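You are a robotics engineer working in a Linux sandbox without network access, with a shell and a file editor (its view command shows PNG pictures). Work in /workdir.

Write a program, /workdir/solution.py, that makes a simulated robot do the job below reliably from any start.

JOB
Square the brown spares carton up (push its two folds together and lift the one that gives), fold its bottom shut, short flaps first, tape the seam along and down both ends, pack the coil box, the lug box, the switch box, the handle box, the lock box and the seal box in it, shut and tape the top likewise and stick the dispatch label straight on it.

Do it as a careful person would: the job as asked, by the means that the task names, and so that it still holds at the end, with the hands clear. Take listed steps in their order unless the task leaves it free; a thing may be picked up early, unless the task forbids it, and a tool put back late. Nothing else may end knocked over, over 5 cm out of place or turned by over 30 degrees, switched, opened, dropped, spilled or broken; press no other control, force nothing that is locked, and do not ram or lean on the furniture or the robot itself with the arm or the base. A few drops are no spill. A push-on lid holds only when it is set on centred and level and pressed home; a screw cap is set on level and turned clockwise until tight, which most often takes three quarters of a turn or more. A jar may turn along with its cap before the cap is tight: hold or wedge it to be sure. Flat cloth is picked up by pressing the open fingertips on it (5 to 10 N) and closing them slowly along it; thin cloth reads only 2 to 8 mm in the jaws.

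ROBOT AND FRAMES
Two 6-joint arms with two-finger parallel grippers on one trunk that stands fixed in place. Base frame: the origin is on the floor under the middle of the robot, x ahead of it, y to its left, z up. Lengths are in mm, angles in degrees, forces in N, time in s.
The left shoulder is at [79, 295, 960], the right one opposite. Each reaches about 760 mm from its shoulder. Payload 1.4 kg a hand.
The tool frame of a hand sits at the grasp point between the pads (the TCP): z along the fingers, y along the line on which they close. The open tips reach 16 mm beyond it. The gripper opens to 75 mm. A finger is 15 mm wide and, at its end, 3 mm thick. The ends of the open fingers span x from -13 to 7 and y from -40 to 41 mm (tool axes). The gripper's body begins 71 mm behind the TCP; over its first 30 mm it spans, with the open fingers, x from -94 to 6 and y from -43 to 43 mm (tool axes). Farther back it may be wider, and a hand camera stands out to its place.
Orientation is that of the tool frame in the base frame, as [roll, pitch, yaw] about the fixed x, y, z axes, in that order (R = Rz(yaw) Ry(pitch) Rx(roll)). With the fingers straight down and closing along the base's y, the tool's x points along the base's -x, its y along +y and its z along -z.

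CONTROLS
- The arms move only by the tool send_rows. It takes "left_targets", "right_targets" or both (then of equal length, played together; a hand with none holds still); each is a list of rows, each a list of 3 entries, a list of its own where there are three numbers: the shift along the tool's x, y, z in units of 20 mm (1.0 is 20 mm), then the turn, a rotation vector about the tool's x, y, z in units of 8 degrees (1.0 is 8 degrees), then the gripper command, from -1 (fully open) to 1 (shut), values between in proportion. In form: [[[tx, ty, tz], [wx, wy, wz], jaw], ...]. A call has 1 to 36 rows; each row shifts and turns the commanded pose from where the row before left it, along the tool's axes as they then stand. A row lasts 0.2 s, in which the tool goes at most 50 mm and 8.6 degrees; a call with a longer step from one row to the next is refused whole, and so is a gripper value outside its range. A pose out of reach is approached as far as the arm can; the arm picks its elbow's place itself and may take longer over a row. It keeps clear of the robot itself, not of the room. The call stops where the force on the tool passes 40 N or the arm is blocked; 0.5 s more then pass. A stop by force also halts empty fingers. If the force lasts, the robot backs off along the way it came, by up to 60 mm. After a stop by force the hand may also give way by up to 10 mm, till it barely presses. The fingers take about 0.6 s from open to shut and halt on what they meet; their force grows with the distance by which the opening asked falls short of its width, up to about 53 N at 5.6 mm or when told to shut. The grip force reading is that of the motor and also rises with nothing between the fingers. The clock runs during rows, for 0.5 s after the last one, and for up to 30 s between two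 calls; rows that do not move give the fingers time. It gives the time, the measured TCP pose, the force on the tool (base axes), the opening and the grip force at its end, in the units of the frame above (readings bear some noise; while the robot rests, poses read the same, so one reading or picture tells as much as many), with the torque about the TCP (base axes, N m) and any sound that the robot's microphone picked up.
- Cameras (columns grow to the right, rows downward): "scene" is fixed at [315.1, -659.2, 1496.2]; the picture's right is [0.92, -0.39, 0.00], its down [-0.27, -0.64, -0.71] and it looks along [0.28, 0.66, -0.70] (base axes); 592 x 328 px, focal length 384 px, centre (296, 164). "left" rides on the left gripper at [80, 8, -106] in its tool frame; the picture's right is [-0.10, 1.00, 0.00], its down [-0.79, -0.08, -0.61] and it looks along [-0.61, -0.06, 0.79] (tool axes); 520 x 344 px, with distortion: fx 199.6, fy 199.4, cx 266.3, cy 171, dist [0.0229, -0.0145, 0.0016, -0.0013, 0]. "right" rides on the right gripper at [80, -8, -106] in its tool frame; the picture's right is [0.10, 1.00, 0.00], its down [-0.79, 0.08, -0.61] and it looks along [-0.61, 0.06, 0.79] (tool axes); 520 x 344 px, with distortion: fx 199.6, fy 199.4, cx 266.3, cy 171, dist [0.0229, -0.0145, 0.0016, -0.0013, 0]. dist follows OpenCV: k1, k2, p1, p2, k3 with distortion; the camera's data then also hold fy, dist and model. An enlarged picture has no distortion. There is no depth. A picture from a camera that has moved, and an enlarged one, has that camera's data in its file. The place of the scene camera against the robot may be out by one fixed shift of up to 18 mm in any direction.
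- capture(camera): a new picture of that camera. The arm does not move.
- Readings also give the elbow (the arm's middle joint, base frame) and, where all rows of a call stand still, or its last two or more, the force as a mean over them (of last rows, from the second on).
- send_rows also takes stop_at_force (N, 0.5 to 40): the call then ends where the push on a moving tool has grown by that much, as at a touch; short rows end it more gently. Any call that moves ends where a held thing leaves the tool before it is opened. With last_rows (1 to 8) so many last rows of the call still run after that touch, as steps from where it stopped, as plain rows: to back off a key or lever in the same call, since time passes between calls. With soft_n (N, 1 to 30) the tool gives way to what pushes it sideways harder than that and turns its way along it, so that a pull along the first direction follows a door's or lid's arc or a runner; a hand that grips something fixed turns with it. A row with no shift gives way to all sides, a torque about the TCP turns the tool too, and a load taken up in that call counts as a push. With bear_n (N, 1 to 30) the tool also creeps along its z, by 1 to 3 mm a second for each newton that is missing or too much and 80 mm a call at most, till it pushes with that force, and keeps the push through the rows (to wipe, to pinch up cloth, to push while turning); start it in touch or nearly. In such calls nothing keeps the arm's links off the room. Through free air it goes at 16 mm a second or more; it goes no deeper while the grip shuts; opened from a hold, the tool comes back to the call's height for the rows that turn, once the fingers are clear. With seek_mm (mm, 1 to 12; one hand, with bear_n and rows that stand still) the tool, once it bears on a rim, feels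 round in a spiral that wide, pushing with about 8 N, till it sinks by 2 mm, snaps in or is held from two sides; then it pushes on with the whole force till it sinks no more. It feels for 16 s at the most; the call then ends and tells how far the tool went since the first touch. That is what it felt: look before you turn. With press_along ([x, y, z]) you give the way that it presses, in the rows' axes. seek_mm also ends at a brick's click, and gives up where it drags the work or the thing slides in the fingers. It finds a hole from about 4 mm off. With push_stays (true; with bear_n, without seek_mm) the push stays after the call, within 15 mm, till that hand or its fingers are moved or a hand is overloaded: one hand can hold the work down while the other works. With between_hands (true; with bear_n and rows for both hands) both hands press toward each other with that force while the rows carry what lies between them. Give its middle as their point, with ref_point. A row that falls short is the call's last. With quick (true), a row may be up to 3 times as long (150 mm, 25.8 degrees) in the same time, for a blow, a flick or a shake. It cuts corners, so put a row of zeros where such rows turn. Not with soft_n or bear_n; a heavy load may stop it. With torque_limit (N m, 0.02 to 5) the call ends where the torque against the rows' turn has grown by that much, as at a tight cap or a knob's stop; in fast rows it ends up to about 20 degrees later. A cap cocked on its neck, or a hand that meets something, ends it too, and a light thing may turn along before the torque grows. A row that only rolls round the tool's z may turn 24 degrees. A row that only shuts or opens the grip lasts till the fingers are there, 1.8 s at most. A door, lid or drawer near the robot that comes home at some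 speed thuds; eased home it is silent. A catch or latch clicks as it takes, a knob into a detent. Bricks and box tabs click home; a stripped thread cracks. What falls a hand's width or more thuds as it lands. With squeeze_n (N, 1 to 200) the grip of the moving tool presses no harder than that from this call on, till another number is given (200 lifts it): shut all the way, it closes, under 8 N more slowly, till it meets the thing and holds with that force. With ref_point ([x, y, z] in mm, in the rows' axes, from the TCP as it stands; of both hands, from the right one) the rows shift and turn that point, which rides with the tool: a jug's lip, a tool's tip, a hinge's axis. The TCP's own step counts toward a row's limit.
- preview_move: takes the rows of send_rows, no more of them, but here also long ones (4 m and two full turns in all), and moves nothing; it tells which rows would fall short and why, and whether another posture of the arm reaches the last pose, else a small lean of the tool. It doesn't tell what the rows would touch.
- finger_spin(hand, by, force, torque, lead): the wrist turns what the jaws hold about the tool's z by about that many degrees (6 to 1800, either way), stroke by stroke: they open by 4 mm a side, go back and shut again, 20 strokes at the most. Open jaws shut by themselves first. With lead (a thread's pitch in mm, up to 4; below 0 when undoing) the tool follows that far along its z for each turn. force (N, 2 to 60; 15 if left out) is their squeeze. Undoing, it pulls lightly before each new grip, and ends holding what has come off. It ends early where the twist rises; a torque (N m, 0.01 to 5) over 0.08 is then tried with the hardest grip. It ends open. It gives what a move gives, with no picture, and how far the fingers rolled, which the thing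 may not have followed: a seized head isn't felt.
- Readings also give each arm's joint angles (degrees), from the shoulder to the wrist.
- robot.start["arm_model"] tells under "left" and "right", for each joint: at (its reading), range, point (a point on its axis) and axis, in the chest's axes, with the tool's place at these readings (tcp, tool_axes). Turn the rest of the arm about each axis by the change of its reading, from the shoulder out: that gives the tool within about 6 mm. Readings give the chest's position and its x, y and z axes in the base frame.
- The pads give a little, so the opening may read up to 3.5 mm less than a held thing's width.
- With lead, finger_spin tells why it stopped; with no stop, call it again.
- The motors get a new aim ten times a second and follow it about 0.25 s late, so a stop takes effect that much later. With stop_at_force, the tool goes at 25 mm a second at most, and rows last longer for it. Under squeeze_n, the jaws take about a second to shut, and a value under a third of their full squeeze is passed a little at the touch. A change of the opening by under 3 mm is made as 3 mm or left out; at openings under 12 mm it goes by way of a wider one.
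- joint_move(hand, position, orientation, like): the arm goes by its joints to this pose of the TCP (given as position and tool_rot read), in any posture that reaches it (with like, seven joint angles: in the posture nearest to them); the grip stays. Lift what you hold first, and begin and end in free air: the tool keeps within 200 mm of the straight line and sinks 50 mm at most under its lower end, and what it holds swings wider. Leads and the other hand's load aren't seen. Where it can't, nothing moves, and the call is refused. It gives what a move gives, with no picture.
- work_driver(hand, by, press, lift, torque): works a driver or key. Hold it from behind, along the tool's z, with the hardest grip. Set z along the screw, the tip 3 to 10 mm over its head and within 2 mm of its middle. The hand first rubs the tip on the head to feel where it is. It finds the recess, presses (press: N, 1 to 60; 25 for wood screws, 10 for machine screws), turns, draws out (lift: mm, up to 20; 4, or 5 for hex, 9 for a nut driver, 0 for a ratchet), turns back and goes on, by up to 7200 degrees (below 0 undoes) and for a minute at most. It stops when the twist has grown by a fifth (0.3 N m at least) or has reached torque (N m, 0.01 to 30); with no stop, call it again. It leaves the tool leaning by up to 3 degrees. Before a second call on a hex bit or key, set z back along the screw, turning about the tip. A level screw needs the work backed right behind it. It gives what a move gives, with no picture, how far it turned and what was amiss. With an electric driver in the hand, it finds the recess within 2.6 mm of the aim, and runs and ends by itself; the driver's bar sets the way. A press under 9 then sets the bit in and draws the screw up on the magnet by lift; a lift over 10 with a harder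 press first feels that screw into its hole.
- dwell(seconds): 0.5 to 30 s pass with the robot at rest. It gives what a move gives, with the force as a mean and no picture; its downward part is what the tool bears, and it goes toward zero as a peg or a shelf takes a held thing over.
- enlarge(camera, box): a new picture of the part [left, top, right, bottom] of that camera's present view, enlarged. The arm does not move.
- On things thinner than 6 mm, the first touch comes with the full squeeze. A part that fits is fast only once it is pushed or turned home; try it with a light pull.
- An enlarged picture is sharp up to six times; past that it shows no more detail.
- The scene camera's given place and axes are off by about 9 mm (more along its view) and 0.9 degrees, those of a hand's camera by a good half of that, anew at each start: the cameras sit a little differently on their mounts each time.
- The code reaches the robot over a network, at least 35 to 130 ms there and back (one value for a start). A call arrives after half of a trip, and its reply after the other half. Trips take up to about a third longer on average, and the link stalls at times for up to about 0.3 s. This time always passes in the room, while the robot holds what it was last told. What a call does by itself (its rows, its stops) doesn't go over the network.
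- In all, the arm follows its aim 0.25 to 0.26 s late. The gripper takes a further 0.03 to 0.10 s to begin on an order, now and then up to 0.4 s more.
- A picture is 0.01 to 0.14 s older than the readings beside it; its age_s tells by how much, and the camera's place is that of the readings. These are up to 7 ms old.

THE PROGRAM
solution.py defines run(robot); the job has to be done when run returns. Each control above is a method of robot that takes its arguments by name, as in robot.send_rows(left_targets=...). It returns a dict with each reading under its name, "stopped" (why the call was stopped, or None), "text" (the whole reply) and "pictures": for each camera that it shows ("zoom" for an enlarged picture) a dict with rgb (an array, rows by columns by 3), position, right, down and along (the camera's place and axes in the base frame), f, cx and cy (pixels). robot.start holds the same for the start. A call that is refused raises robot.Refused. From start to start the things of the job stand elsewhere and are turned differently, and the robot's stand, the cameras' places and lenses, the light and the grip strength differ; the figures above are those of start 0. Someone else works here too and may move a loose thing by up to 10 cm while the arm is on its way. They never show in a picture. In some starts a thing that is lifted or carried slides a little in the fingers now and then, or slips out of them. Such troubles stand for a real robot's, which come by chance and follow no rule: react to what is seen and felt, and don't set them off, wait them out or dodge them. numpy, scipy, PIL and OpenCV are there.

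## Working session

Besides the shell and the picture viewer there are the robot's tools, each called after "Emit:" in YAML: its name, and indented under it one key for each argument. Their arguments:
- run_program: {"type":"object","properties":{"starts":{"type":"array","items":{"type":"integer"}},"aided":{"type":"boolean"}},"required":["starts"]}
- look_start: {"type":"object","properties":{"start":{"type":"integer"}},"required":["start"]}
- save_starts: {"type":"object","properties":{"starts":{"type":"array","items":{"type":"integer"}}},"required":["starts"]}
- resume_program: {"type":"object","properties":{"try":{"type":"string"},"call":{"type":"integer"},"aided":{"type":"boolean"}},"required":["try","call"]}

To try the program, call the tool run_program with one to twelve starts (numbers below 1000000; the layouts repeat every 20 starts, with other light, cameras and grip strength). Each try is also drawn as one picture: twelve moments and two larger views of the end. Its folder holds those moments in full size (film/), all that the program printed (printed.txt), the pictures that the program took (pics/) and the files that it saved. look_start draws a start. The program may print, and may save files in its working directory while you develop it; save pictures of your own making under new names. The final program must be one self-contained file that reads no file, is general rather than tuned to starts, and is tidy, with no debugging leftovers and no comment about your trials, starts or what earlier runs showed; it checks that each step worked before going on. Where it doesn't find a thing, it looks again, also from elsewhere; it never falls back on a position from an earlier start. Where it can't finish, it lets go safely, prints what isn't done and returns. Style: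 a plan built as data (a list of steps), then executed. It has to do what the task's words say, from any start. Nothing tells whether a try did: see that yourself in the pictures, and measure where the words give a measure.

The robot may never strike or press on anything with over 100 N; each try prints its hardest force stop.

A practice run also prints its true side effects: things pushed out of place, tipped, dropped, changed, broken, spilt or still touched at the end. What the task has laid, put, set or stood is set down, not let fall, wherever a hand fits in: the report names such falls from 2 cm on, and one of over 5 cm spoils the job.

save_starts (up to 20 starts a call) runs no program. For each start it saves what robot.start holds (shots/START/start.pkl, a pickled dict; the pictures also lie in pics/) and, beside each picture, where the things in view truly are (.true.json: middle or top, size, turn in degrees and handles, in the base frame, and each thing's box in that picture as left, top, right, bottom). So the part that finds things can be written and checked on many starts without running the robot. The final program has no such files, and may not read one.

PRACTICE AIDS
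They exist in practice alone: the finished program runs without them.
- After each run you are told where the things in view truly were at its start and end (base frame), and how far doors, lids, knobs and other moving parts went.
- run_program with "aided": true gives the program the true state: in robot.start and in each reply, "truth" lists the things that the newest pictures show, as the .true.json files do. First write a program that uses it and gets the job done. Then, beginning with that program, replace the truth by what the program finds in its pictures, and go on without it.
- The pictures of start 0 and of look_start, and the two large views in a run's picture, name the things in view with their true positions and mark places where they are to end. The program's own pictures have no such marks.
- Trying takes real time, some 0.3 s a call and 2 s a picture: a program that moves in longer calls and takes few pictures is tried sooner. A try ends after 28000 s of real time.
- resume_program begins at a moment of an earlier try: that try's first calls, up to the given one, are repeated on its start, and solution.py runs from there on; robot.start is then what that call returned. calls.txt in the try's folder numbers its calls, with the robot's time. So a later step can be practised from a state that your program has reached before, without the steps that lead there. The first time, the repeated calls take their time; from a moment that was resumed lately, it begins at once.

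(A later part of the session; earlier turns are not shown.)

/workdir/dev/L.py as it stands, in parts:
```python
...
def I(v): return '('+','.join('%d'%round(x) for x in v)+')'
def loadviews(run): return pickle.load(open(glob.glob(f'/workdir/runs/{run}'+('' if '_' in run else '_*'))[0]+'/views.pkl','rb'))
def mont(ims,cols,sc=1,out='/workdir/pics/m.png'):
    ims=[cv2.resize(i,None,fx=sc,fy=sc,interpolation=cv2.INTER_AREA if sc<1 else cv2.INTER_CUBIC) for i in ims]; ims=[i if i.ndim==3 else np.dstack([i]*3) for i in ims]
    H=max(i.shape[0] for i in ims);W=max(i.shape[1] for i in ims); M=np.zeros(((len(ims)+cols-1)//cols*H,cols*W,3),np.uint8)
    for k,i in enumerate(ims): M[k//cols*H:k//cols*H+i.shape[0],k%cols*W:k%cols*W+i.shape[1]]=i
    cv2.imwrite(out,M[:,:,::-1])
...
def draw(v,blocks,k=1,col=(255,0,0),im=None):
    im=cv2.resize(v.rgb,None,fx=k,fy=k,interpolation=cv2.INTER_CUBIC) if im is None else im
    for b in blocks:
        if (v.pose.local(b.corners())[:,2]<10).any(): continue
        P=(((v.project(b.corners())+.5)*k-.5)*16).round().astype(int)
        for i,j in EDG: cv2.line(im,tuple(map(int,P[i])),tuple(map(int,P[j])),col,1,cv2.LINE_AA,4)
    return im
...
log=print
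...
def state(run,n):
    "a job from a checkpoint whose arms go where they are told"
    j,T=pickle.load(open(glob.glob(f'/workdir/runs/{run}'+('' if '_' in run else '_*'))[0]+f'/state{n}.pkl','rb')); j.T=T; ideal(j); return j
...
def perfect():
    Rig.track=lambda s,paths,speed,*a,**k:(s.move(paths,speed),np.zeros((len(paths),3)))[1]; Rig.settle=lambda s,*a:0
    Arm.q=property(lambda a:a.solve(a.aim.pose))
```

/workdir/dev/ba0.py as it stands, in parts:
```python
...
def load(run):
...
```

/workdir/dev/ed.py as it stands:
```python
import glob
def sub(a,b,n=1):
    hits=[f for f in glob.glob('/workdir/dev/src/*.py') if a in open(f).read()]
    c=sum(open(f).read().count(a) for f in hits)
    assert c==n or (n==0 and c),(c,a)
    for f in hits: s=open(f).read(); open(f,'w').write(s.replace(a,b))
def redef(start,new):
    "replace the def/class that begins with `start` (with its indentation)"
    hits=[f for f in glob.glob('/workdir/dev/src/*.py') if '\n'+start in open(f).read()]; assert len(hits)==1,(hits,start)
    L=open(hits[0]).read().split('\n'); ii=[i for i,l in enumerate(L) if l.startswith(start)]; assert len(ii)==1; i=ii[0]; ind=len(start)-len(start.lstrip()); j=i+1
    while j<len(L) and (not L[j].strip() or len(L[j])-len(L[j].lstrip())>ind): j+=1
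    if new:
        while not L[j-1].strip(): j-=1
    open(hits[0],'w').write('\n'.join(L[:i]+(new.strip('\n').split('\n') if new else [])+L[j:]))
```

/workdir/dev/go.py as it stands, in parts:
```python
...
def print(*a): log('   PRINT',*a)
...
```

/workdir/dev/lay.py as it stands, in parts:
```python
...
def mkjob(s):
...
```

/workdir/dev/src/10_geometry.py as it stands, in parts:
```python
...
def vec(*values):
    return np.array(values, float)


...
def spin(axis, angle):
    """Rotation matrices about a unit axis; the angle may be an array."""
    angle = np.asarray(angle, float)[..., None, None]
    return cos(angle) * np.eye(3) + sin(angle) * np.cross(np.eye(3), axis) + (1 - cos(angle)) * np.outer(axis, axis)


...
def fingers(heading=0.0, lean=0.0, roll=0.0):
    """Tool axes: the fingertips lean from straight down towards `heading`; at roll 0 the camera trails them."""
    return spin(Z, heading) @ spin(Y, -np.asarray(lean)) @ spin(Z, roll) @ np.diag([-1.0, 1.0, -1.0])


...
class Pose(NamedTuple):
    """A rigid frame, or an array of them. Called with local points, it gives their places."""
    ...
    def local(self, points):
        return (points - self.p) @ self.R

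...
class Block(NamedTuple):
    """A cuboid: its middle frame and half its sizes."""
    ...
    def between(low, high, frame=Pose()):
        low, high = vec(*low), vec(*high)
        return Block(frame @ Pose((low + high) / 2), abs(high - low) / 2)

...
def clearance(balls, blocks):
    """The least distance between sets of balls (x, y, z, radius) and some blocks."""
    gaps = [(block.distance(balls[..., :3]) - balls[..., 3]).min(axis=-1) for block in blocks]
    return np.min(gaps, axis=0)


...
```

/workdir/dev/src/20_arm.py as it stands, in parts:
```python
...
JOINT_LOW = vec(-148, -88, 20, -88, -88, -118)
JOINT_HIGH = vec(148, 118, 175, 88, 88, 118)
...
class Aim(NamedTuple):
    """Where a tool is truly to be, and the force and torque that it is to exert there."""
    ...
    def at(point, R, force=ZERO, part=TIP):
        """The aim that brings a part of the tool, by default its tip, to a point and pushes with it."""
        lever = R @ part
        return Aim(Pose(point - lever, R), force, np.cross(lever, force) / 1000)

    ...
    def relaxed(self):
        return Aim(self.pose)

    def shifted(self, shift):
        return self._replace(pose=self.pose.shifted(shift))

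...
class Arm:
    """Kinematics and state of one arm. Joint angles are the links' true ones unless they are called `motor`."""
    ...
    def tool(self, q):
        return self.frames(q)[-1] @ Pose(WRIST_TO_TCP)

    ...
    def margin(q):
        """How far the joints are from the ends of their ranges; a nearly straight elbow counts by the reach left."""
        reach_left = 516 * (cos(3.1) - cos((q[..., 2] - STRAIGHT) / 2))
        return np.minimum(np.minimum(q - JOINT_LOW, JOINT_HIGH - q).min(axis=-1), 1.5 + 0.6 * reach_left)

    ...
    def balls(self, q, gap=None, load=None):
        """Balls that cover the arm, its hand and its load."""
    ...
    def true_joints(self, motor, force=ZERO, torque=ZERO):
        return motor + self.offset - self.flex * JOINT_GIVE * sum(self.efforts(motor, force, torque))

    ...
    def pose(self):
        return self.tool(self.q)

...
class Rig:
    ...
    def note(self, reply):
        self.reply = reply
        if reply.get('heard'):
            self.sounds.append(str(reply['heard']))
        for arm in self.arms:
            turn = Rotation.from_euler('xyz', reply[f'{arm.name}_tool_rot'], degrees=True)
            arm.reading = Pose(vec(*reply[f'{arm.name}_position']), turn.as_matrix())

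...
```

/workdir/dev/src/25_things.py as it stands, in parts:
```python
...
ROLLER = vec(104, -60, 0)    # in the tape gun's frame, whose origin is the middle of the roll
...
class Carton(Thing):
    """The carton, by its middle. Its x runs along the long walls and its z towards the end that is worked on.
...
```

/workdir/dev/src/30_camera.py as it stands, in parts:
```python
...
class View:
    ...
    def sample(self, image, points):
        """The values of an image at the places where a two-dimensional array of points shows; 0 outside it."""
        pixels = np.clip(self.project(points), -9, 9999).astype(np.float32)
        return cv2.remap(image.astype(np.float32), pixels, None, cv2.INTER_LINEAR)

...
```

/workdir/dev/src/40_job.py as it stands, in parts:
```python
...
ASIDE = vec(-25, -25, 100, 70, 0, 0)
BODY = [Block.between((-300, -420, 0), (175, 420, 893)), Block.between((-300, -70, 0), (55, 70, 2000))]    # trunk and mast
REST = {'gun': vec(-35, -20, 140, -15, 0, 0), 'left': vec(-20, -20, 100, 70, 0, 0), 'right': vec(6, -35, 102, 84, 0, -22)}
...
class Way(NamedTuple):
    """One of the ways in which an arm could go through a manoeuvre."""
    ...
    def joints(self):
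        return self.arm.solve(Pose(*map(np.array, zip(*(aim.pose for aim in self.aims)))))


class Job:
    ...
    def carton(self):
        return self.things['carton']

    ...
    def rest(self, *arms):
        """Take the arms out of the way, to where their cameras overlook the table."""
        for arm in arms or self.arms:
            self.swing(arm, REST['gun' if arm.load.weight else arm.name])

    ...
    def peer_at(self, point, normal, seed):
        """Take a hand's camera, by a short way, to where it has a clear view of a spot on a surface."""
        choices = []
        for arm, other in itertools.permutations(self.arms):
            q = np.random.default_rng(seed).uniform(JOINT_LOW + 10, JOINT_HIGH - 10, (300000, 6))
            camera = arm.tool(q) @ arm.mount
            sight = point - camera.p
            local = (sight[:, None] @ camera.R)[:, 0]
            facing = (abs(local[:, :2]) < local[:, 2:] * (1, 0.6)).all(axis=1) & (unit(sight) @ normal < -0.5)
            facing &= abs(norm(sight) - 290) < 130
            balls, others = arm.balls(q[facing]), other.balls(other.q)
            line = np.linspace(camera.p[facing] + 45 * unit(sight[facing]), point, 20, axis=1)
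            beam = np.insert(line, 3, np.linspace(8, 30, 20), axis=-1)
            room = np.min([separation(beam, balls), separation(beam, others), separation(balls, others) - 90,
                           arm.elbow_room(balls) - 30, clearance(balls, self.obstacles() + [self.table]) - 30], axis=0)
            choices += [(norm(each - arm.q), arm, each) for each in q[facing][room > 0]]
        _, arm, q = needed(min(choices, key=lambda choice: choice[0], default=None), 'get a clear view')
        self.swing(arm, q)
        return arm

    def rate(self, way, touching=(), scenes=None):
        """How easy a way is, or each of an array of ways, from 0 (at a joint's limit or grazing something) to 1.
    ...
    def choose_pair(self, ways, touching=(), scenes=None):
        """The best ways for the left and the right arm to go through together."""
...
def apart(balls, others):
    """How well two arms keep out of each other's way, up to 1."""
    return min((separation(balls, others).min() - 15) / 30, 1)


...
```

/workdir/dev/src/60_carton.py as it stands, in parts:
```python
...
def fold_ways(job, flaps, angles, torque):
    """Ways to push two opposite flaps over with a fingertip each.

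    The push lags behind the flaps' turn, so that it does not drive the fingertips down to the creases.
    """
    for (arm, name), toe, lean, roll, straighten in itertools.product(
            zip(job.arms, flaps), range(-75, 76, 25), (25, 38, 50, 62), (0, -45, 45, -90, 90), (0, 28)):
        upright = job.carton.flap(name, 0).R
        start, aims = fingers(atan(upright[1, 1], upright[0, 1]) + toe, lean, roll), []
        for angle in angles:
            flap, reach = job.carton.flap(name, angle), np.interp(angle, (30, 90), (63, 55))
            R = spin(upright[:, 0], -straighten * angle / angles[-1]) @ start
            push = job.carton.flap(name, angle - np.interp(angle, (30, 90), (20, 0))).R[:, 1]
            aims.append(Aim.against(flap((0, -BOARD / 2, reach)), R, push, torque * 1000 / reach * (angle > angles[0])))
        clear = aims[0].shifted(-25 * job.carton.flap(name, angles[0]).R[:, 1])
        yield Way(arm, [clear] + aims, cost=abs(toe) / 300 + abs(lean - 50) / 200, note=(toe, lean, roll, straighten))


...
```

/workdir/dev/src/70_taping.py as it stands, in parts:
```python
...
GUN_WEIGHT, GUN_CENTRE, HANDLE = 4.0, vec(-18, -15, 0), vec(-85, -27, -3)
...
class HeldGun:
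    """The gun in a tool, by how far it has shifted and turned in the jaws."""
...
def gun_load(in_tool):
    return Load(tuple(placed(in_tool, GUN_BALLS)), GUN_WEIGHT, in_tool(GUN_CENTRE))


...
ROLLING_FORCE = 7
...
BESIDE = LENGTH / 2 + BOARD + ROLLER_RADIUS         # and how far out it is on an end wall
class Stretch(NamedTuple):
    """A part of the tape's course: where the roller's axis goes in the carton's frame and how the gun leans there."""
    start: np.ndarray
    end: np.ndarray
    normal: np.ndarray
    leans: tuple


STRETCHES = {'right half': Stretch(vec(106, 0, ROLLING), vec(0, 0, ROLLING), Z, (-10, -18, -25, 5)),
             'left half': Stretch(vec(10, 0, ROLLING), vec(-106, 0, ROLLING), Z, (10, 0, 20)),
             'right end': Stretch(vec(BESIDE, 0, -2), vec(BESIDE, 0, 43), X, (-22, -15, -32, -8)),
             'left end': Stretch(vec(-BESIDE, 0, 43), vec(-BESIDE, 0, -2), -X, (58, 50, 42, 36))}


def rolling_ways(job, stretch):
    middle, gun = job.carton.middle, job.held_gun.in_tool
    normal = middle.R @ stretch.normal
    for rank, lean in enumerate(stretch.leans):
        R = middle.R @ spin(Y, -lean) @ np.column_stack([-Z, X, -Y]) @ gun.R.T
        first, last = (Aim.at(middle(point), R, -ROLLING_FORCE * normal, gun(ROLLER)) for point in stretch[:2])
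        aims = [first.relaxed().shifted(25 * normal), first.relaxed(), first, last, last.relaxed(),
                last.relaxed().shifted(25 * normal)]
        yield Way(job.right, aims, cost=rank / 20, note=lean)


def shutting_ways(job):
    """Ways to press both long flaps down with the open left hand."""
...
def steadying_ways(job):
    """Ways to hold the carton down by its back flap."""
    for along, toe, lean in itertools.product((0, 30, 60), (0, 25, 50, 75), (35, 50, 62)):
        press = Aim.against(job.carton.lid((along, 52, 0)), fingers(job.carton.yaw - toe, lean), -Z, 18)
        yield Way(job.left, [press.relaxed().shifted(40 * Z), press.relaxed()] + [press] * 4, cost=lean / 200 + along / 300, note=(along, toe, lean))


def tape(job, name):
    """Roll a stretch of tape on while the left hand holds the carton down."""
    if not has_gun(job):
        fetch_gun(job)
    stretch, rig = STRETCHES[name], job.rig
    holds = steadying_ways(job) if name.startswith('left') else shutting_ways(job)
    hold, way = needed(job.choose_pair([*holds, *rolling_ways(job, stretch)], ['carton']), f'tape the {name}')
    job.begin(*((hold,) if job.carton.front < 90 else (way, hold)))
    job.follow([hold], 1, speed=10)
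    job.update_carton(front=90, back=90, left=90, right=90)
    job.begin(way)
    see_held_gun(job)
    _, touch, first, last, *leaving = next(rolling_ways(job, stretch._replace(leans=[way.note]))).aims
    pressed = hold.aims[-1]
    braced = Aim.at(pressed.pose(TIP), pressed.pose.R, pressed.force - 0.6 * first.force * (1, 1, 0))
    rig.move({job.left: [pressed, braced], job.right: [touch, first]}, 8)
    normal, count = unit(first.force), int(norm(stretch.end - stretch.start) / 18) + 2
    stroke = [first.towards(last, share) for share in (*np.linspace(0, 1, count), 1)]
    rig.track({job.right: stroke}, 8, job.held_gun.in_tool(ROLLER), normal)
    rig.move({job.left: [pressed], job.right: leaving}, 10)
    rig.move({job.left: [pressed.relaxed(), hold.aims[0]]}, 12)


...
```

View /workdir/pics/m.png

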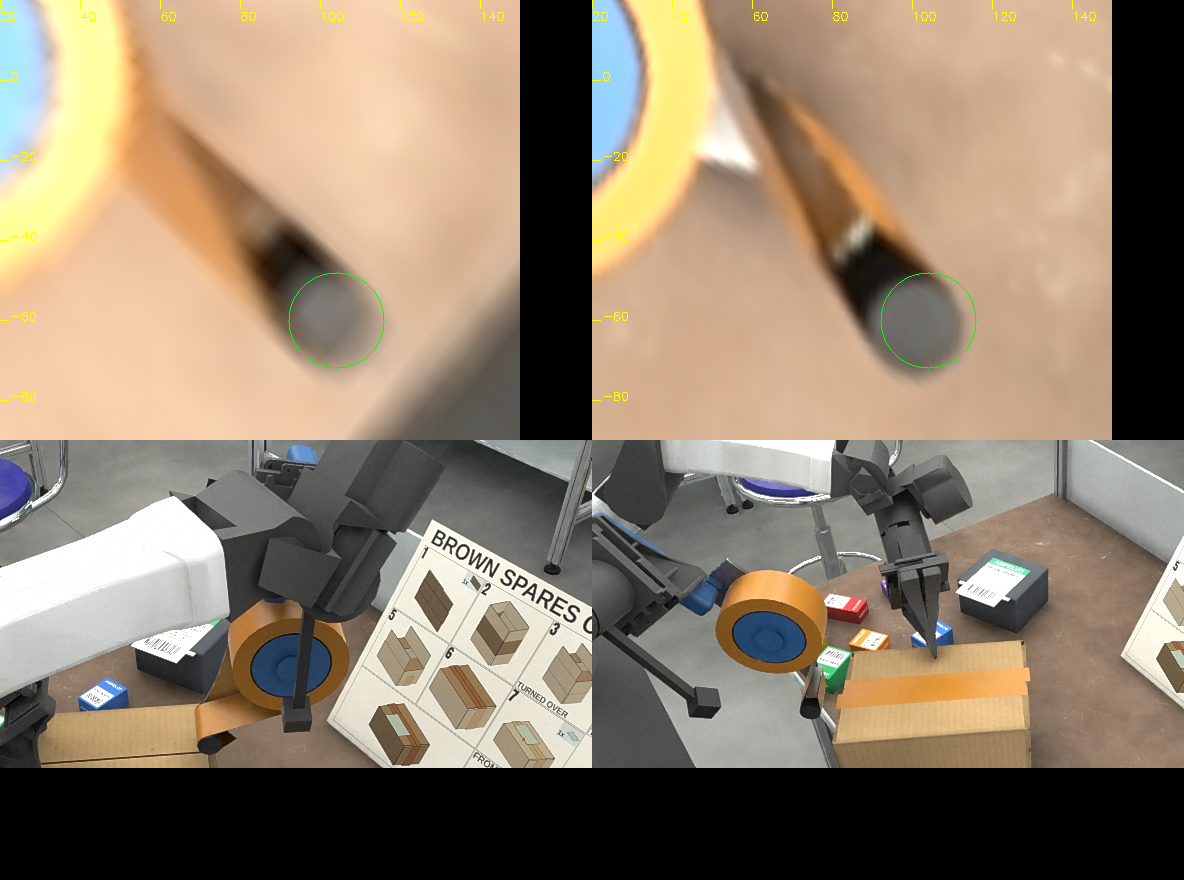

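```bash
cd /workdir/dev; cat > x_.py <<'E'
from L import *
V,T,j=loadviews('071_start2')
ims=[]
x,y=np.meshgrid(np.arange(20,150,.33),np.arange(40,-90,-.33))
for v in V:
  if v.arm is None and v.n in (299,376,989,354,325,1011,1012,1013,1014):
    a=[a for a in v.motors if a.name=='right'][0]; a.load=gun_load(j.held_gun.in_tool); G=a.tool(a.true_joints(v.motors[a]))@HeldGun(Pose(),2,8,-1).in_tool
    P=G(np.stack([x,y,np.full_like(x,24)],-1)); im=np.uint8(np.clip(v.sample(v.rgb,P)*1.3,0,255)); print(v.n,I(G.local(v.pose.p)))
    for a in range(20,150,20): cv2.putText(im,str(a),((a-20)*3,20),0,.4,(255,255,0))
    for b in range(20,-90,-20): cv2.putText(im,str(b),(0,(40-b)*3),0,.4,(255,255,0))
    ims.append(im)
mont(ims[:6],3)
E
python3 x_.py
```

```text
299 (-453,-194,605)
325 (-452,124,607)
376 (-269,483,613)
989 (-297,547,617)
```

View /workdir/pics/m.png

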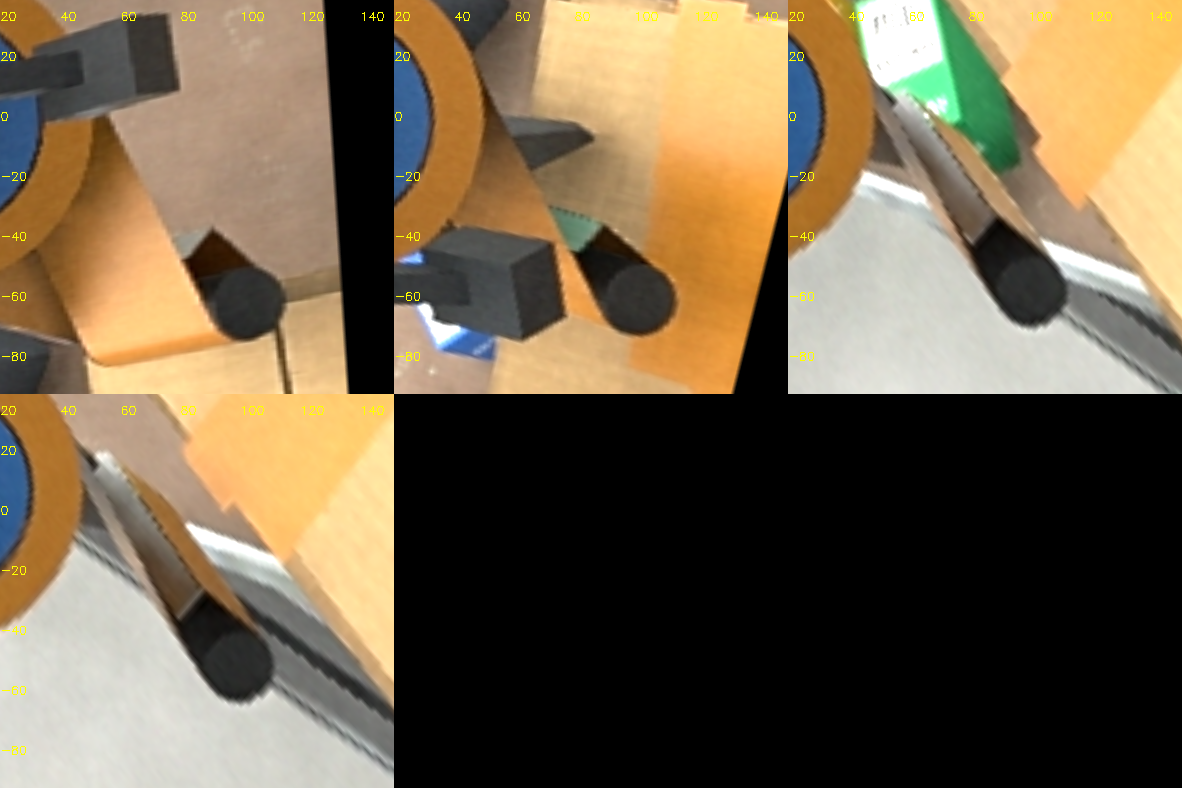

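```bash
cd /workdir/dev; cat > x_.py <<'E'
from L import *
import L
L.WHY=0
j=state('071_start10',346); j.things={}
def ways(stretch,lean,skew):
    middle, gun = j.carton.middle, j.held_gun.in_tool
    normal = middle.R @ stretch.normal
    R = middle.R @ spin(stretch.normal,skew) @ spin(Y, -lean) @ np.column_stack([-Z, X, -Y]) @ gun.R.T
    first, last = (Aim.at(middle(point), R, -ROLLING_FORCE * normal, gun(ROLLER)) for point in stretch[:2])
    return Way(j.right,[first.shifted(20*normal),first,last,last.shifted(12*normal)])
def m(w):
    q=w.joints(); return '%d(q%d,b%d)'%(w.arm.margin(q).min(),np.minimum(q-JOINT_LOW-(0,0,12,0,0,0),JOINT_HIGH-q).min(0).argmin()+1,min(99,clearance(w.arm.balls(q),BODY).min()))
for grip in (15,5,25,35):
  L.TAPING_GRIP=Pose(HANDLE,fingers(0,grip,180)); print('grip',grip)
  for x,y,yaw in ((428,-140,-34),(408,-170,-34),(418,-170,-38),(428,-150,-41)):
    j.things['carton']=Carton(x,y,yaw,90,False,90,90,90,90,90); j.held_gun=HeldGun(Pose(),2,5)
    a=[m(ways(STRETCHES['left end'],70,s)) for s in (-10,-5,0,5,10)]
    j.things['carton']=Carton(x,y,yaw,90,False,0,90,90,90,90)
    print('  ',x,y,yaw,*a,'| right end',*[m(ways(STRETCHES['right end'],l,0)) for l in (-15,-8)],'half',m(ways(STRETCHES['right half'],-10,0)))
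E
python3 x_.py
```

```text
grip 15
   428 -140 -34 -37(q4,b-77) -20(q4,b-60) -3(q4,b-68) 12(q4,b-62) 22(q3,b-55) | right end 16(q3,b38) 24(q5,b38) half 25(q5,b38)
   408 -170 -34 -48(q4,b-75) -28(q4,b-60) -7(q4,b-55) 11(q4,b-68) 16(q3,b-74) | right end 18(q5,b38) 21(q5,b38) half 21(q5,b38)
   418 -170 -38 -39(q4,b-78) -21(q4,b-59) -2(q4,b-67) 14(q4,b-63) 22(q3,b-55) | right end 20(q5,b38) 23(q5,b38) half 24(q5,b38)
   428 -150 -41 -29(q4,b-68) -12(q4,b-60) 4(q4,b-53) 19(q4,b-50) 31(q3,b-44) | right end 24(q5,b38) 27(q5,b38) half 28(q5,b38)
grip 5
   428 -140 -34 -52(q4,b-75) -37(q4,b-66) -21(q4,b-49) -5(q4,b-48) 9(q4,b-41) | right end 19(q5,b38) 20(q5,b38) half 22(q5,b38)
   408 -170 -34 -64(q4,b-91) -48(q4,b-76) -30(q4,b-50) -11(q4,b-43) 6(q4,b-49) | right end 15(q5,b38) 16(q5,b38) half 18(q5,b38)
   418 -170 -38 -54(q4,b-81) -39(q4,b-71) -22(q4,b-49) -5(q4,b-50) 10(q4,b-44) | right end 17(q5,b38) 19(q5,b38) half 21(q5,b38)
   428 -150 -41 -41(q4,b-76) -27(q4,b-52) -12(q4,b-45) 1(q4,b-38) 16(q4,b-33) | right end 22(q5,b38) 24(q5,b38) half 26(q5,b38)
grip 25
   428 -140 -34 -20(q4,b-78) 0(q4,b-84) 18(q4,b-78) 25(q5,b-71) 28(q5,b-66) | right end -6(q3,b38) 5(q3,b38) half -6(q3,b38)
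   408 -170 -34 -27(q4,b-67) -1(q4,b-68) 17(q5,b-94) 20(q5,b-91) 24(q5,b-84) | right end -6(q3,b38) 8(q3,b38) half 2(q3,b38)
   418 -170 -38 -21(q4,b-78) 2(q4,b-85) 18(q5,b-78) 21(q5,b-70) 25(q5,b-65) | right end -6(q3,b38) 13(q3,b38) half 7(q3,b38)
   428 -150 -41 -12(q4,b-73) 8(q4,b-66) 19(q5,b-62) 22(q5,b-56) 25(q5,b-49) | right end 5(q3,b38) 19(q3,b38) half 13(q3,b38)
grip 35
   428 -140 -34 8(q4,b-95) 11(q5,b-89) 15(q5,b-83) 18(q5,b-78) 22(q5,b-72) | right end -6(q3,b38) -6(q3,b38) half -6(q3,b38)
   408 -170 -34 4(q5,b-96) 7(q5,b-93) 12(q5,b-98) 16(q5,b-95) 20(q5,b-91) | right end -6(q3,b38) -6(q3,b38) half -6(q3,b38)
   418 -170 -38 5(q5,b-95) 8(q5,b-88) 12(q5,b-82) 16(q5,b-76) 20(q5,b-70) | right end -6(q3,b38) -6(q3,b38) half -6(q3,b38)
   428 -150 -41 7(q5,b-75) 10(q5,b-70) 13(q5,b-65) 17(q5,b-58) 20(q5,b-51) | right end -6(q3,b38) -6(q3,b38) half -6(q3,b38)
```

```bash
cd /workdir/dev; sed -i '/^for grip/,$d' x_.py; cp x_.py z_.py; cat >> x_.py <<'E'
for x,y,yaw in ((428,-140,-34),(428,-140,-45),(428,-140,-55),(470,-140,-34)):
  j.things['carton']=Carton(x,y,yaw,90,False,90,90,90,90,90); j.held_gun=HeldGun(Pose(),2,5)
  for lean,s in ((58,0),(68,0),(68,8)):
    w=ways(STRETCHES['left end'],lean,s); q=w.joints()[-1]; B=w.arm.balls(q); d=np.array([clearance(b[None],BODY) for b in B]); k=d.argmin()
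    print(x,y,yaw,lean,s,m(w),I(q),I(w.aims[-1].pose.p),k-len(B),I(B[k]))
E
python3 x_.py
```

```text
428 -140 -34 58 0 13(q3,b-42) (92,12,160,-71,-48,-50) (199,24,919) -4 (55,-59,965,36)
428 -140 -34 68 0 0(q4,b-64) (96,29,157,-86,-54,-61) (182,36,892) -4 (33,-44,924,36)
428 -140 -34 68 8 21(q3,b-53) (94,20,152,-61,-50,-54) (190,47,890) -4 (44,-27,943,36)
428 -140 -45 58 0 25(q4,b-30) (87,21,143,-61,-54,-48) (234,65,919) -5 (74,-61,982,45)
428 -140 -45 68 0 13(q4,b-45) (91,34,139,-73,-59,-59) (220,79,892) -5 (59,-43,938,45)
428 -140 -45 68 8 32(q5,b-34) (88,28,134,-49,-55,-51) (230,89,890) -5 (70,-24,973,45)
428 -140 -55 58 0 27(q5,b-5) (83,29,128,-51,-60,-45) (273,96,919) -9 (88,-93,1190,46)
428 -140 -55 68 0 23(q5,b-22) (85,40,123,-60,-64,-57) (261,112,892) -33 (172,99,879,19)
428 -140 -55 68 8 27(q5,b-12) (83,36,117,-37,-60,-47) (273,120,890) -30 (174,137,899,19)
470 -140 -34 58 0 14(q4,b0) (82,13,160,-73,-38,-53) (241,24,919) -33 (161,-19,913,19)
470 -140 -34 68 0 -2(q4,b-32) (87,30,157,-89,-45,-63) (224,36,892) -33 (146,-9,879,19)
470 -140 -34 68 8 20(q4,b-23) (85,21,152,-66,-42,-58) (232,47,890) -33 (153,2,889,19)
```

```bash
cd /workdir/dev; cp z_.py x_.py; cat >> x_.py <<'E'
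for grip in (15,8,0):
 L.TAPING_GRIP=Pose(HANDLE,fingers(0,grip,180)); print('grip',grip)
 for x,y,yaw in ((428,-140,-34),(408,-170,-34),(418,-170,-34),(428,-170,-34),(428,-150,-38),(428,-150,-41),(418,-200,-34)):
  j.things['carton']=Carton(x,y,yaw,90,False,90,90,90,90,90); j.held_gun=HeldGun(Pose(),2,5)
  a=['%d/%d:%s'%(lean,s,m(ways(STRETCHES['left end'],lean,s))) for lean,s in ((36,0),(48,0),(48,6))]
  j.things['carton']=Carton(x,y,yaw,90,False,0,90,90,90,90)
  print(' ',x,y,yaw,*a,'| bottom',m(ways(STRETCHES['left end'],48,0)),'right',m(ways(STRETCHES['right end'],-15,0)))
E
python3 x_.py; cat body.py
```

```text
grip 15
  428 -140 -34 36/0:13(q3,b16) 48/0:12(q3,b-14) 48/6:19(q3,b-1) | bottom 22(q3,b-14) right 16(q3,b38)
  408 -170 -34 36/0:7(q3,b8) 48/0:5(q3,b-16) 48/6:12(q3,b-15) | bottom 18(q3,b-16) right 18(q5,b38)
  418 -170 -34 36/0:8(q3,b11) 48/0:5(q3,b-10) 48/6:13(q3,b-8) | bottom 18(q3,b-10) right 13(q3,b38)
  428 -170 -34 36/0:8(q3,b16) 48/0:6(q3,b-6) 48/6:13(q3,b0) | bottom 18(q3,b-1) right 9(q3,b38)
  428 -150 -38 36/0:15(q3,b17) 48/0:15(q3,b-9) 48/6:22(q3,b4) | bottom 25(q3,b-9) right 22(q5,b38)
  428 -150 -41 36/0:18(q3,b18) 48/0:19(q3,b-4) 48/6:26(q3,b-2) | bottom 28(q3,b-3) right 24(q5,b38)
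  418 -200 -34 36/0:4(q3,b11) 48/0:0(q3,b-6) 48/6:7(q3,b2) | bottom 14(q3,b14) right 4(q3,b38)
grip 8
  428 -140 -34 36/0:7(q3,b18) 48/0:7(q3,b-4) 48/6:13(q3,b3) | bottom 16(q3,b-2) right 19(q5,b38)
  408 -170 -34 36/0:1(q3,b1) 48/0:0(q3,b-16) 48/6:6(q3,b-5) | bottom 11(q3,b3) right 15(q5,b38)
  418 -170 -34 36/0:2(q3,b9) 48/0:0(q3,b-13) 48/6:7(q3,b0) | bottom 11(q3,b13) right 16(q5,b38)
  428 -170 -34 36/0:3(q3,b18) 48/0:0(q3,b-4) 48/6:7(q3,b6) | bottom 12(q3,b19) right 16(q5,b38)
  428 -150 -38 36/0:9(q3,b19) 48/0:9(q3,b-3) 48/6:16(q3,b8) | bottom 18(q3,b-3) right 20(q5,b38)
  428 -150 -41 36/0:12(q3,b20) 48/0:13(q3,b0) 48/6:20(q3,b11) | bottom 21(q3,b0) right 22(q5,b38)
  418 -200 -34 36/0:-1(q3,b9) 48/0:-5(q3,b-13) 48/6:1(q3,b0) | bottom 8(q3,b16) right 13(q5,b38)
grip 0
  428 -140 -34 36/0:2(q3,b28) 48/0:-2(q4,b7) 48/6:8(q3,b15) | bottom 10(q3,b14) right 19(q5,b38)
  408 -170 -34 36/0:-4(q3,b8) 48/0:-5(q4,b-9) 48/6:1(q3,b-2) | bottom 5(q3,b7) right 15(q5,b38)
  418 -170 -34 36/0:-3(q3,b18) 48/0:-5(q4,b0) 48/6:1(q3,b6) | bottom 5(q3,b17) right 15(q5,b38)
  428 -170 -34 36/0:-2(q3,b28) 48/0:-5(q4,b7) 48/6:2(q3,b16) | bottom 6(q3,b27) right 16(q5,b38)
  428 -150 -38 36/0:4(q3,b29) 48/0:-1(q4,b9) 48/6:10(q3,b17) | bottom 12(q3,b9) right 20(q5,b38)
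  428 -150 -41 36/0:7(q3,b31) 48/0:0(q4,b8) 48/6:14(q3,b21) | bottom 15(q3,b8) right 23(q5,b38)
  418 -200 -34 36/0:-7(q3,b18) 48/0:-10(q3,b0) 48/6:-4(q3,b6) | bottom 2(q3,b17) right 12(q5,b38)
def experiment(job):
    a=job.left; r=job.rig.robot
    for q in [(41,106,0,24,-36),(20,130,10,0,0),(60,80,20,0,0),(80,40,30,0,0),(0,140,0,0,0),(30,150,-40,0,0),(20,100,60,0,0),(-20,100,70,0,0),(45,120,-20,0,0),(45,120,-20,45,0),(45,120,-20,-45,0),(10,150,20,0,0)]:
        Q=[vec(y,*q) for y in np.arange(-30,-100,-2.)]; last=a.command; rows=[]
        for k in Q:
            p=a.tool(k); s=last.inverse()@p; last=p; rows.append([(s.p/20).tolist(),(to_rotvec(s.R)/8).tolist(),-1])
        try: t=r.preview_move(left_targets=rows)['text']
        except Exception as e: t=repr(e)
        log(q,t[:700].replace('\n',' '))
```

```bash
cd /workdir/dev; cat > x_.py <<'E'
from L import *
import L
for run,ns in (('071_start2',(380,381,382,993,994,995,996)),('059_start0',(840,841,842)),('049_start0',(313,314,315)),('048_start0',(300,301,302))):
    try: V,T,j=loadviews(run)
    except Exception as e: print(run,e); j=None
    if j is None: j=loadviews('059_start0')[2]
    a=j.right; a.load=gun_load(HeldGun(Pose()).in_tool); out=[]
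    for n,k,r,T in pickle.load(open(f'/workdir/runs/{run}/log.pkl','rb')):
        if n in ns:
            j.rig.note(r); a.aim=Aim(a.reading); G=a.pose@HeldGun(Pose()).in_tool
            out.append('%d: lean %.1f z %d %s'%(n,np.degrees(np.arccos(-G.R[2,0])),G(ROLLER)[2]-(866 if n<600 else 792),r.get('heard','')))
    print(run,out)
E
python3 x_.py
```

```text
071_start2 ['380: lean 36.3 z 35 ', '381: lean 36.6 z 27 rip, snap', '382: lean 37.6 z 27 ', '993: lean 36.4 z 33 rip', '994: lean 37.1 z 25 snap', '995: lean 36.7 z 7 ', '996: lean 36.9 z -3 ']
059_start0 ['840: lean 42.3 z 31 rip', '841: lean 42.3 z 14 ', '842: lean 42.4 z -1 rip, snap, rip']
049_start0 ['313: lean 58.7 z 31 rip', '314: lean 58.5 z 13 ', '315: lean 58.4 z -2 rip']
048_start0 ['300: lean 40.9 z 21 rip', '301: lean 40.9 z 20 snap', '302: lean 41.3 z -15 ']
```

```bash
cd /workdir/dev; f=$(grep -l "^(41, 106" ../runs/*/log.txt | tail -1); echo $f; cut -c1-260 $f | head -14; grep -h "robot's body" ../runs/*/log.txt | grep '!!' | cut -c1-60 | wc -l
```

```text
../runs/068_start9/log.txt
(41, 106, 0, 24, -36) left hand would fall short: row 19, 20, 21, 22, 23, 24, 25, 26, 27, 28, 29, 30, 31, 32, 33, 34, 35 (row 19: the arm would meet the robot's body; short by 16.0 mm and 2.0 degrees; no clear posture reaches the last pose from here)
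(20, 130, 10, 0, 0) left hand would fall short: row 16, 17, 18, 19, 20, 21, 22, 23, 24, 25, 26, 27, 28, 29, 30, 31, 32, 33, 34, 35 (row 16: the arm would meet the robot's body; short by 11.0 mm and 2.0 degrees; no clear posture reaches the last pose from here)
(60, 80, 20, 0, 0) left hand would fall short: row 23, 24, 25, 26, 27, 28, 29, 30, 31, 32, 33, 34, 35 (row 23: the arm would meet the robot's body; short by 13.0 mm and 1.0 degrees; no clear posture reaches the last pose from here)
(80, 40, 30, 0, 0) left hand would fall short: row 15, 16, 17, 18, 19, 20, 21, 22, 23, 24, 25, 26, 27, 28, 29, 30, 31, 32, 33, 34, 35 (row 15: the arm would meet the other arm; short by 7.0 mm and 1.0 degrees; no clear posture reaches the last pose from here)
(0, 140, 0, 0, 0) left hand would fall short: row 19, 20, 21, 22, 23, 24, 25, 26, 27, 28, 29, 30, 31, 32, 33, 34, 35 (row 19: the arm would meet the robot's body; short by 5.0 mm and 1.0 degrees; no clear posture reaches the last pose from here)
(30, 150, -40, 0, 0) left hand would fall short: row 16, 17, 18, 19, 20, 21, 22, 23, 24, 25, 26, 27, 28, 29, 30, 31, 32, 33, 34, 35 (row 16: the arm would meet the robot's body; short by 6.0 mm and 1.0 degrees; no clear posture reaches the last pose from here)
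(20, 100, 60, 0, 0) left hand would fall short: row 33, 34, 35 (row 33: the arm would meet the robot's body; short by 9.0 mm and 2.0 degrees; no clear posture reaches the last pose from here)
(-20, 100, 70, 0, 0) left hand would fall short: row 33, 34, 35 (row 33: the arm would meet the robot's body; short by 5.0 mm and 1.0 degrees; no clear posture reaches the last pose from here; it does with the tool turned by [-15.0, 2.0, 0.0] degrees about the
(45, 120, -20, 0, 0) left hand would fall short: row 21, 22, 23, 24, 25, 26, 27, 28, 29, 30, 31, 32, 33, 34, 35 (row 21: the arm would meet the robot's body; short by 13.0 mm and 2.0 degrees; no clear posture reaches the last pose from here)
(45, 120, -20, 45, 0) left hand would fall short: row 21, 22, 23, 24, 25, 26, 27, 28, 29, 30, 31, 32, 33, 34, 35 (row 21: the arm would meet the robot's body; short by 13.0 mm and 2.0 degrees; no clear posture reaches the last pose from here)
(45, 120, -20, -45, 0) left hand would fall short: row 14, 15, 16, 17, 18, 19, 20, 21, 22, 23, 24, 25, 26, 27, 28, 29, 30, 31, 32, 33, 34, 35 (row 14: the arm would meet the robot's body; short by 13.0 mm and 2.0 degrees; no clear posture reaches the last pose
(10, 150, 20, 0, 0) left hand would fall short: row 2, 3, 4, 5, 6, 7, 8, 9, 10, 11, 12, 13, 14, 15, 16, 17, 18, 19, 20, 21, 22, 23, 24, 25, 26, 27, 28, 29, 30, 31, 32, 33, 34, 35 (row 2: the arm would meet the robot's body; short by 8.0 mm and 2.0 degrees; no 
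7
```

```bash
cd /workdir/dev; cat > x_.py <<'E'
from L import *
a=Arm('left'); a.gap=0
for q,row in (((41,106,0,24,-36),19),((20,130,10,0,0),16),((60,80,20,0,0),23),((0,140,0,0,0),19),((30,150,-40,0,0),16),((20,100,60,0,0),33),((-20,100,70,0,0),33),((45,120,-20,0,0),21),((45,120,-20,45,0),21),((45,120,-20,-45,0),14),((10,150,20,0,0),2)):
    Q=vec(-30-2*(row-2),*q); B=a.balls(Q); o=[]
    for b in BODY:
        d=np.array([clearance(x[None],[b]) for x in B]); k=d.argmin(); o.append('%d %d%s'%(d[k],k-len(B),I(B[k])))
    print(I(Q),*o)
V,T,j=loadviews('071_start9'); v=[v for v in V if v.arm is None][0]
im=draw(v,[Block.between((-55,-70,893),(55,70,1300)),Block.between((-100,-420,700),(175,420,893))],2)
V,T,j=loadviews('071_start1'); v=[v for v in V if v.arm is None][0]
mont([im[:,:600],draw(v,[Block.between((-55,-70,893),(55,70,1300)),Block.between((-100,-420,700),(175,420,893))],2)[:,:600]],2)
E
python3 x_.py
```

```text
(-64,41,106,0,24,-36) -14 -23(183,-57,801,22) 50 -10(145,126,1159,55)
(-58,20,130,10,0,0) -26 -23(171,123,862,22) 82 -9(149,158,1218,46)
(-72,60,80,20,0,0) -20 -23(176,-58,779,22) 26 -10(137,64,1092,55)
(-64,0,140,0,0,0) -20 -23(151,112,895,22) 62 -5(158,99,1075,45)
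(-58,30,150,-40,0,0) -32 -23(164,133,764,22) 77 -10(141,171,1189,55)
(-92,20,100,60,0,0) -11 -50(48,-6,886,5) -52 -5(48,-52,1138,45)
(-92,-20,100,70,0,0) 42 -13(60,300,990,55) -50 -16(24,34,1193,19)
(-68,45,120,-20,0,0) -25 -23(171,24,748,22) 35 -10(137,108,1147,55)
(-68,45,120,-20,45,0) -12 -4(199,-44,865,36) 35 -10(137,108,1147,55)
(-54,45,120,-20,-45,0) 1 -23(199,44,761,22) 86 -10(181,133,1147,55)
(-30,10,150,20,0,0) -33 -23(128,260,882,22) 151 -10(117,267,1220,55)
```

View /workdir/pics/m.png

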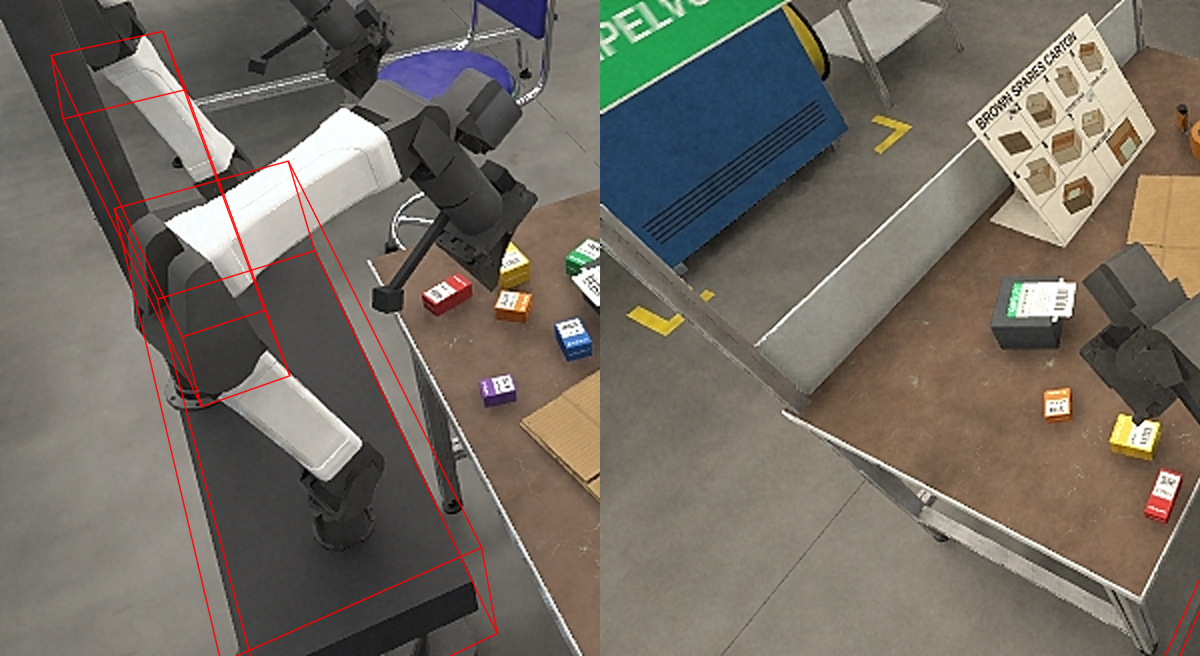

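```bash
cd /workdir/dev; cat > y_.py <<'E'
from ed import *
sub("(175, 420, 893)), Block.between((-300, -70, 0), (55, 70, 2000))]","(170, 420, 890)), Block.between((-300, -70, 0), (15, 70, 2000))]")
E
python3 y_.py; cp z_.py x_.py; cat >> x_.py <<'E'
for grip in (15,20):
 L.TAPING_GRIP=Pose(HANDLE,fingers(0,grip,180)); print('grip',grip)
 for x,y,yaw in ((428,-140,-34),(408,-170,-34),(418,-170,-34),(408,-140,-34),(428,-150,-38),(408,-170,-38),(428,-150,-41)):
  j.things['carton']=Carton(x,y,yaw,90,False,90,90,90,90,90); j.held_gun=HeldGun(Pose(),2,5)
  a=['%d/%d:%s'%(lean,s,m(ways(STRETCHES['left end'],lean,s))) for lean,s in ((54,0),(54,5),(48,0),(48,5))]
  j.things['carton']=Carton(x,y,yaw,90,False,0,90,90,90,90)
  print(' ',x,y,yaw,*a,'| right',m(ways(STRETCHES['right end'],-15,0)),m(ways(STRETCHES['right end'],-8,0)))
E
python3 x_.py
```

```text
grip 15
  428 -140 -34 54/0:12(q3,b-12) 54/5:17(q3,b-2) 48/0:12(q3,b-1) 48/5:18(q3,b9) | right 16(q3,b41) 24(q5,b41)
  408 -170 -34 54/0:6(q3,b-12) 54/5:11(q3,b-2) 48/0:5(q3,b-3) 48/5:11(q3,b6) | right 18(q5,b41) 21(q5,b41)
  418 -170 -34 54/0:5(q3,b-12) 54/5:11(q3,b-2) 48/0:5(q3,b-3) 48/5:11(q3,b6) | right 13(q3,b41) 21(q5,b41)
  408 -140 -34 54/0:12(q3,b-12) 54/5:17(q3,b-2) 48/0:11(q3,b-3) 48/5:17(q3,b6) | right 21(q5,b41) 24(q5,b41)
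  428 -150 -38 54/0:15(q3,b-12) 54/5:20(q3,b-1) 48/0:15(q3,b0) 48/5:20(q3,b11) | right 22(q5,b41) 25(q5,b41)
  408 -170 -38 54/0:11(q3,b-12) 54/5:16(q3,b-2) 48/0:10(q3,b-3) 48/5:16(q3,b6) | right 20(q5,b41) 23(q5,b41)
  428 -150 -41 54/0:20(q3,b-12) 54/5:25(q3,b0) 48/0:19(q3,b0) 48/5:24(q3,b12) | right 24(q5,b41) 27(q5,b41)
grip 20
  428 -140 -34 54/0:16(q3,b-6) 54/5:22(q3,b4) 48/0:16(q3,b4) 48/5:22(q3,b14) | right 2(q3,b41) 17(q3,b41)
  408 -170 -34 54/0:10(q3,b-14) 54/5:15(q3,b-6) 48/0:10(q3,b4) 48/5:16(q3,b13) | right 3(q3,b41) 20(q3,b41)
  418 -170 -34 54/0:10(q3,b-6) 54/5:15(q3,b3) 48/0:10(q3,b4) 48/5:16(q3,b14) | right -6(q3,b41) 15(q3,b41)
  408 -140 -34 54/0:16(q3,b-16) 54/5:22(q3,b-6) 48/0:16(q3,b1) 48/5:22(q3,b12) | right 11(q3,b41) 26(q5,b41)
  428 -150 -38 54/0:20(q3,b-6) 54/5:25(q3,b4) 48/0:19(q3,b4) 48/5:25(q3,b15) | right 10(q3,b41) 25(q3,b41)
  408 -170 -38 54/0:15(q3,b-8) 54/5:21(q3,b2) 48/0:15(q3,b4) 48/5:21(q3,b14) | right 14(q3,b41) 26(q5,b41)
  428 -150 -41 54/0:24(q3,b-6) 54/5:29(q3,b4) 48/0:23(q3,b4) 48/5:29(q3,b16) | right 18(q3,b41) 30(q5,b41)
```

```bash
cd /workdir/dev; cat > y_.py <<'E'
from ed import *
sub("vec(-BESIDE, 0, -2), -X, (58, 50, 42, 36))","vec(-BESIDE, 0, 1), -X, (56, 50))")
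redef("def rolling_ways(",'''def rolling_way(job, stretch, lean, skew):
    middle, gun = job.carton.middle, job.held_gun.in_tool
    normal = middle.R @ stretch.normal
    R = spin(normal, skew) @ middle.R @ spin(Y, -lean) @ np.column_stack([-Z, X, -Y]) @ gun.R.T
    first, last = (Aim.at(middle(point), R, -ROLLING_FORCE * normal, gun(ROLLER)) for point in stretch[:2])
    aims = [first.relaxed().shifted(25 * normal), first.relaxed(), first, last, last.relaxed(),
            last.relaxed().shifted(22 * normal + 6 * Z)]
    return Way(job.right, aims, cost=stretch.leans.index(lean) / 20 + skew ** 2 / 80, note=(lean, skew))


def rolling_ways(job, stretch):
    return [rolling_way(job, stretch, lean, skew) for lean in stretch.leans for skew in stretch.skews]
''')
sub('''    leans: tuple

''','''    leans: tuple
    skews: tuple = (0,)

''')
sub("-X, (56, 50))}","-X, (56, 50), (0, 4, 8))}")
sub('''    """A part of the tape's course: where the roller's axis goes in the carton's frame and how the gun leans there."""''','''    """A part of the tape's course: where the roller's axis goes in the carton's frame and how the gun may stand there.

    At the left end the gun's blade faces the wall, and only a strong lean keeps it from cutting the tape short.
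    """''')
sub("next(rolling_ways(job, stretch._replace(leans=[way.note]))).aims","rolling_way(job, stretch, *way.note).aims")
sub("facing = (abs(local[:, :2]) < local[:, 2:] * (1, 0.6)).all(axis=1)","facing = (abs(local[:, :2]) + 65 < local[:, 2:] * (1.25, 0.85)).all(axis=1)")
sub("np.linspace(8, 30, 20)","np.linspace(8, 45, 20)")
sub(", note=(along, toe, lean))",")")
sub(", note=(toe, lean, roll, straighten))",")")
E
python3 y_.py; cat > x_.py <<'E'
from lay import *
import L
L.WHY=0
for s in (1,5,9,10,0,18,3):
    j=mkjob(s); t=j.stations['taping']; j.things={'carton':t}; j.held_gun=HeldGun(Pose(),2,5); j.right.load=gun_load(j.held_gun.in_tool); o=[]
    for lower in (0,90):
        j.things['carton']=replace(t,lower=lower)
        for n,st in STRETCHES.items():
            holds = steadying_ways(j) if n.startswith('left') else shutting_ways(j)
            p=j.choose_pair([*holds,*rolling_ways(j,st)],['carton'])
            o.append('%s%.1f/%.1f'%(I(p[1].note),j.rate(p[1],['carton']),apart(*[w.arm.balls(w.joints(),w.gap) for w in p])) if p else '-')
    print(s,I((t.x,t.y)),*o)
j=state('071_start2',956); perfect()
for n in ('right end','left end','right half'):
  st=STRETCHES[n]; o=[]
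  for seed in range(1,7):
    j.rest()
    try: a=j.peer_at(j.carton.middle((st.start+st.end)/2-12*st.normal),j.carton.middle.R@st.normal,seed); o.append(a.name[0]+I(a.q))
    except Trouble as e: o.append('-')
  print(n,*o)
E
python3 x_.py
```

```text
1 (418,-170) (-10,0)1.0/1.0 (10,0)1.0/0.3 (-8,0)1.0/1.0 (50,4)0.8/1.0 (-10,0)1.0/1.0 (10,0)1.0/0.3 (-22,0)1.0/1.0 (50,8)0.8/0.8
5 (428,-160) (-10,0)1.0/1.0 (10,0)1.0/0.3 (-8,0)1.0/1.0 (50,0)1.0/1.0 (-10,0)1.0/1.0 (10,0)1.0/0.3 (-15,0)1.0/1.0 (50,4)0.5/1.0
9 (428,-160) (-10,0)1.0/1.0 (10,0)1.0/0.3 (-8,0)1.0/1.0 (50,0)1.0/1.0 (-10,0)1.0/1.0 (10,0)1.0/0.3 (-22,0)1.0/1.0 (50,4)0.5/1.0
10 (428,-140) (-10,0)1.0/1.0 (10,0)1.0/0.3 (-8,0)1.0/1.0 (50,4)1.0/1.0 (-10,0)1.0/1.0 (10,0)1.0/0.3 (-22,0)1.0/1.0 (50,8)1.0/1.0
0 (429,-140) (-10,0)1.0/1.0 (10,0)1.0/0.3 (-15,0)1.0/1.0 (50,0)0.9/1.0 (-10,0)1.0/1.0 (10,0)1.0/0.3 (-22,0)1.0/1.0 (50,8)1.0/1.0
18 (441,-140) (-10,0)1.0/1.0 (10,0)1.0/0.3 (-8,0)1.0/1.0 (50,0)1.0/1.0 (-10,0)1.0/1.0 (10,0)1.0/0.3 (-15,0)1.0/1.0 (50,4)0.7/1.0
3 (428,-140) (-10,0)1.0/1.0 (10,0)1.0/0.3 (-8,0)1.0/1.0 (50,0)0.8/1.0 (-10,0)1.0/1.0 (10,0)1.0/0.3 (-22,0)1.0/1.0 (50,8)1.0/1.0Traceback (most recent call last):
  File "/workdir/dev/x_.py", line 13, in <module>
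    j=state('071_start2',956); perfect()
  File "/workdir/dev/L.py", line 24, in state
    j,T=pickle.load(open(glob.glob(f'/workdir/runs/{run}'+('' if '_' in run else '_*'))[0]+f'/state{n}.pkl','rb')); j.T=T; ideal(j); return j
                    ~~~~^^^^^^^^^^^^^^^^^^^^^^^^^^^^^^^^^^^^^^^^^^^^^^^^^^^^^^^^^^^^^^^^^^^^^^^^^^^^^^^^^^^^^^^^^
FileNotFoundError: [Errno 2] No such file or directory: '/workdir/runs/071_start2/state956.pkl'
```

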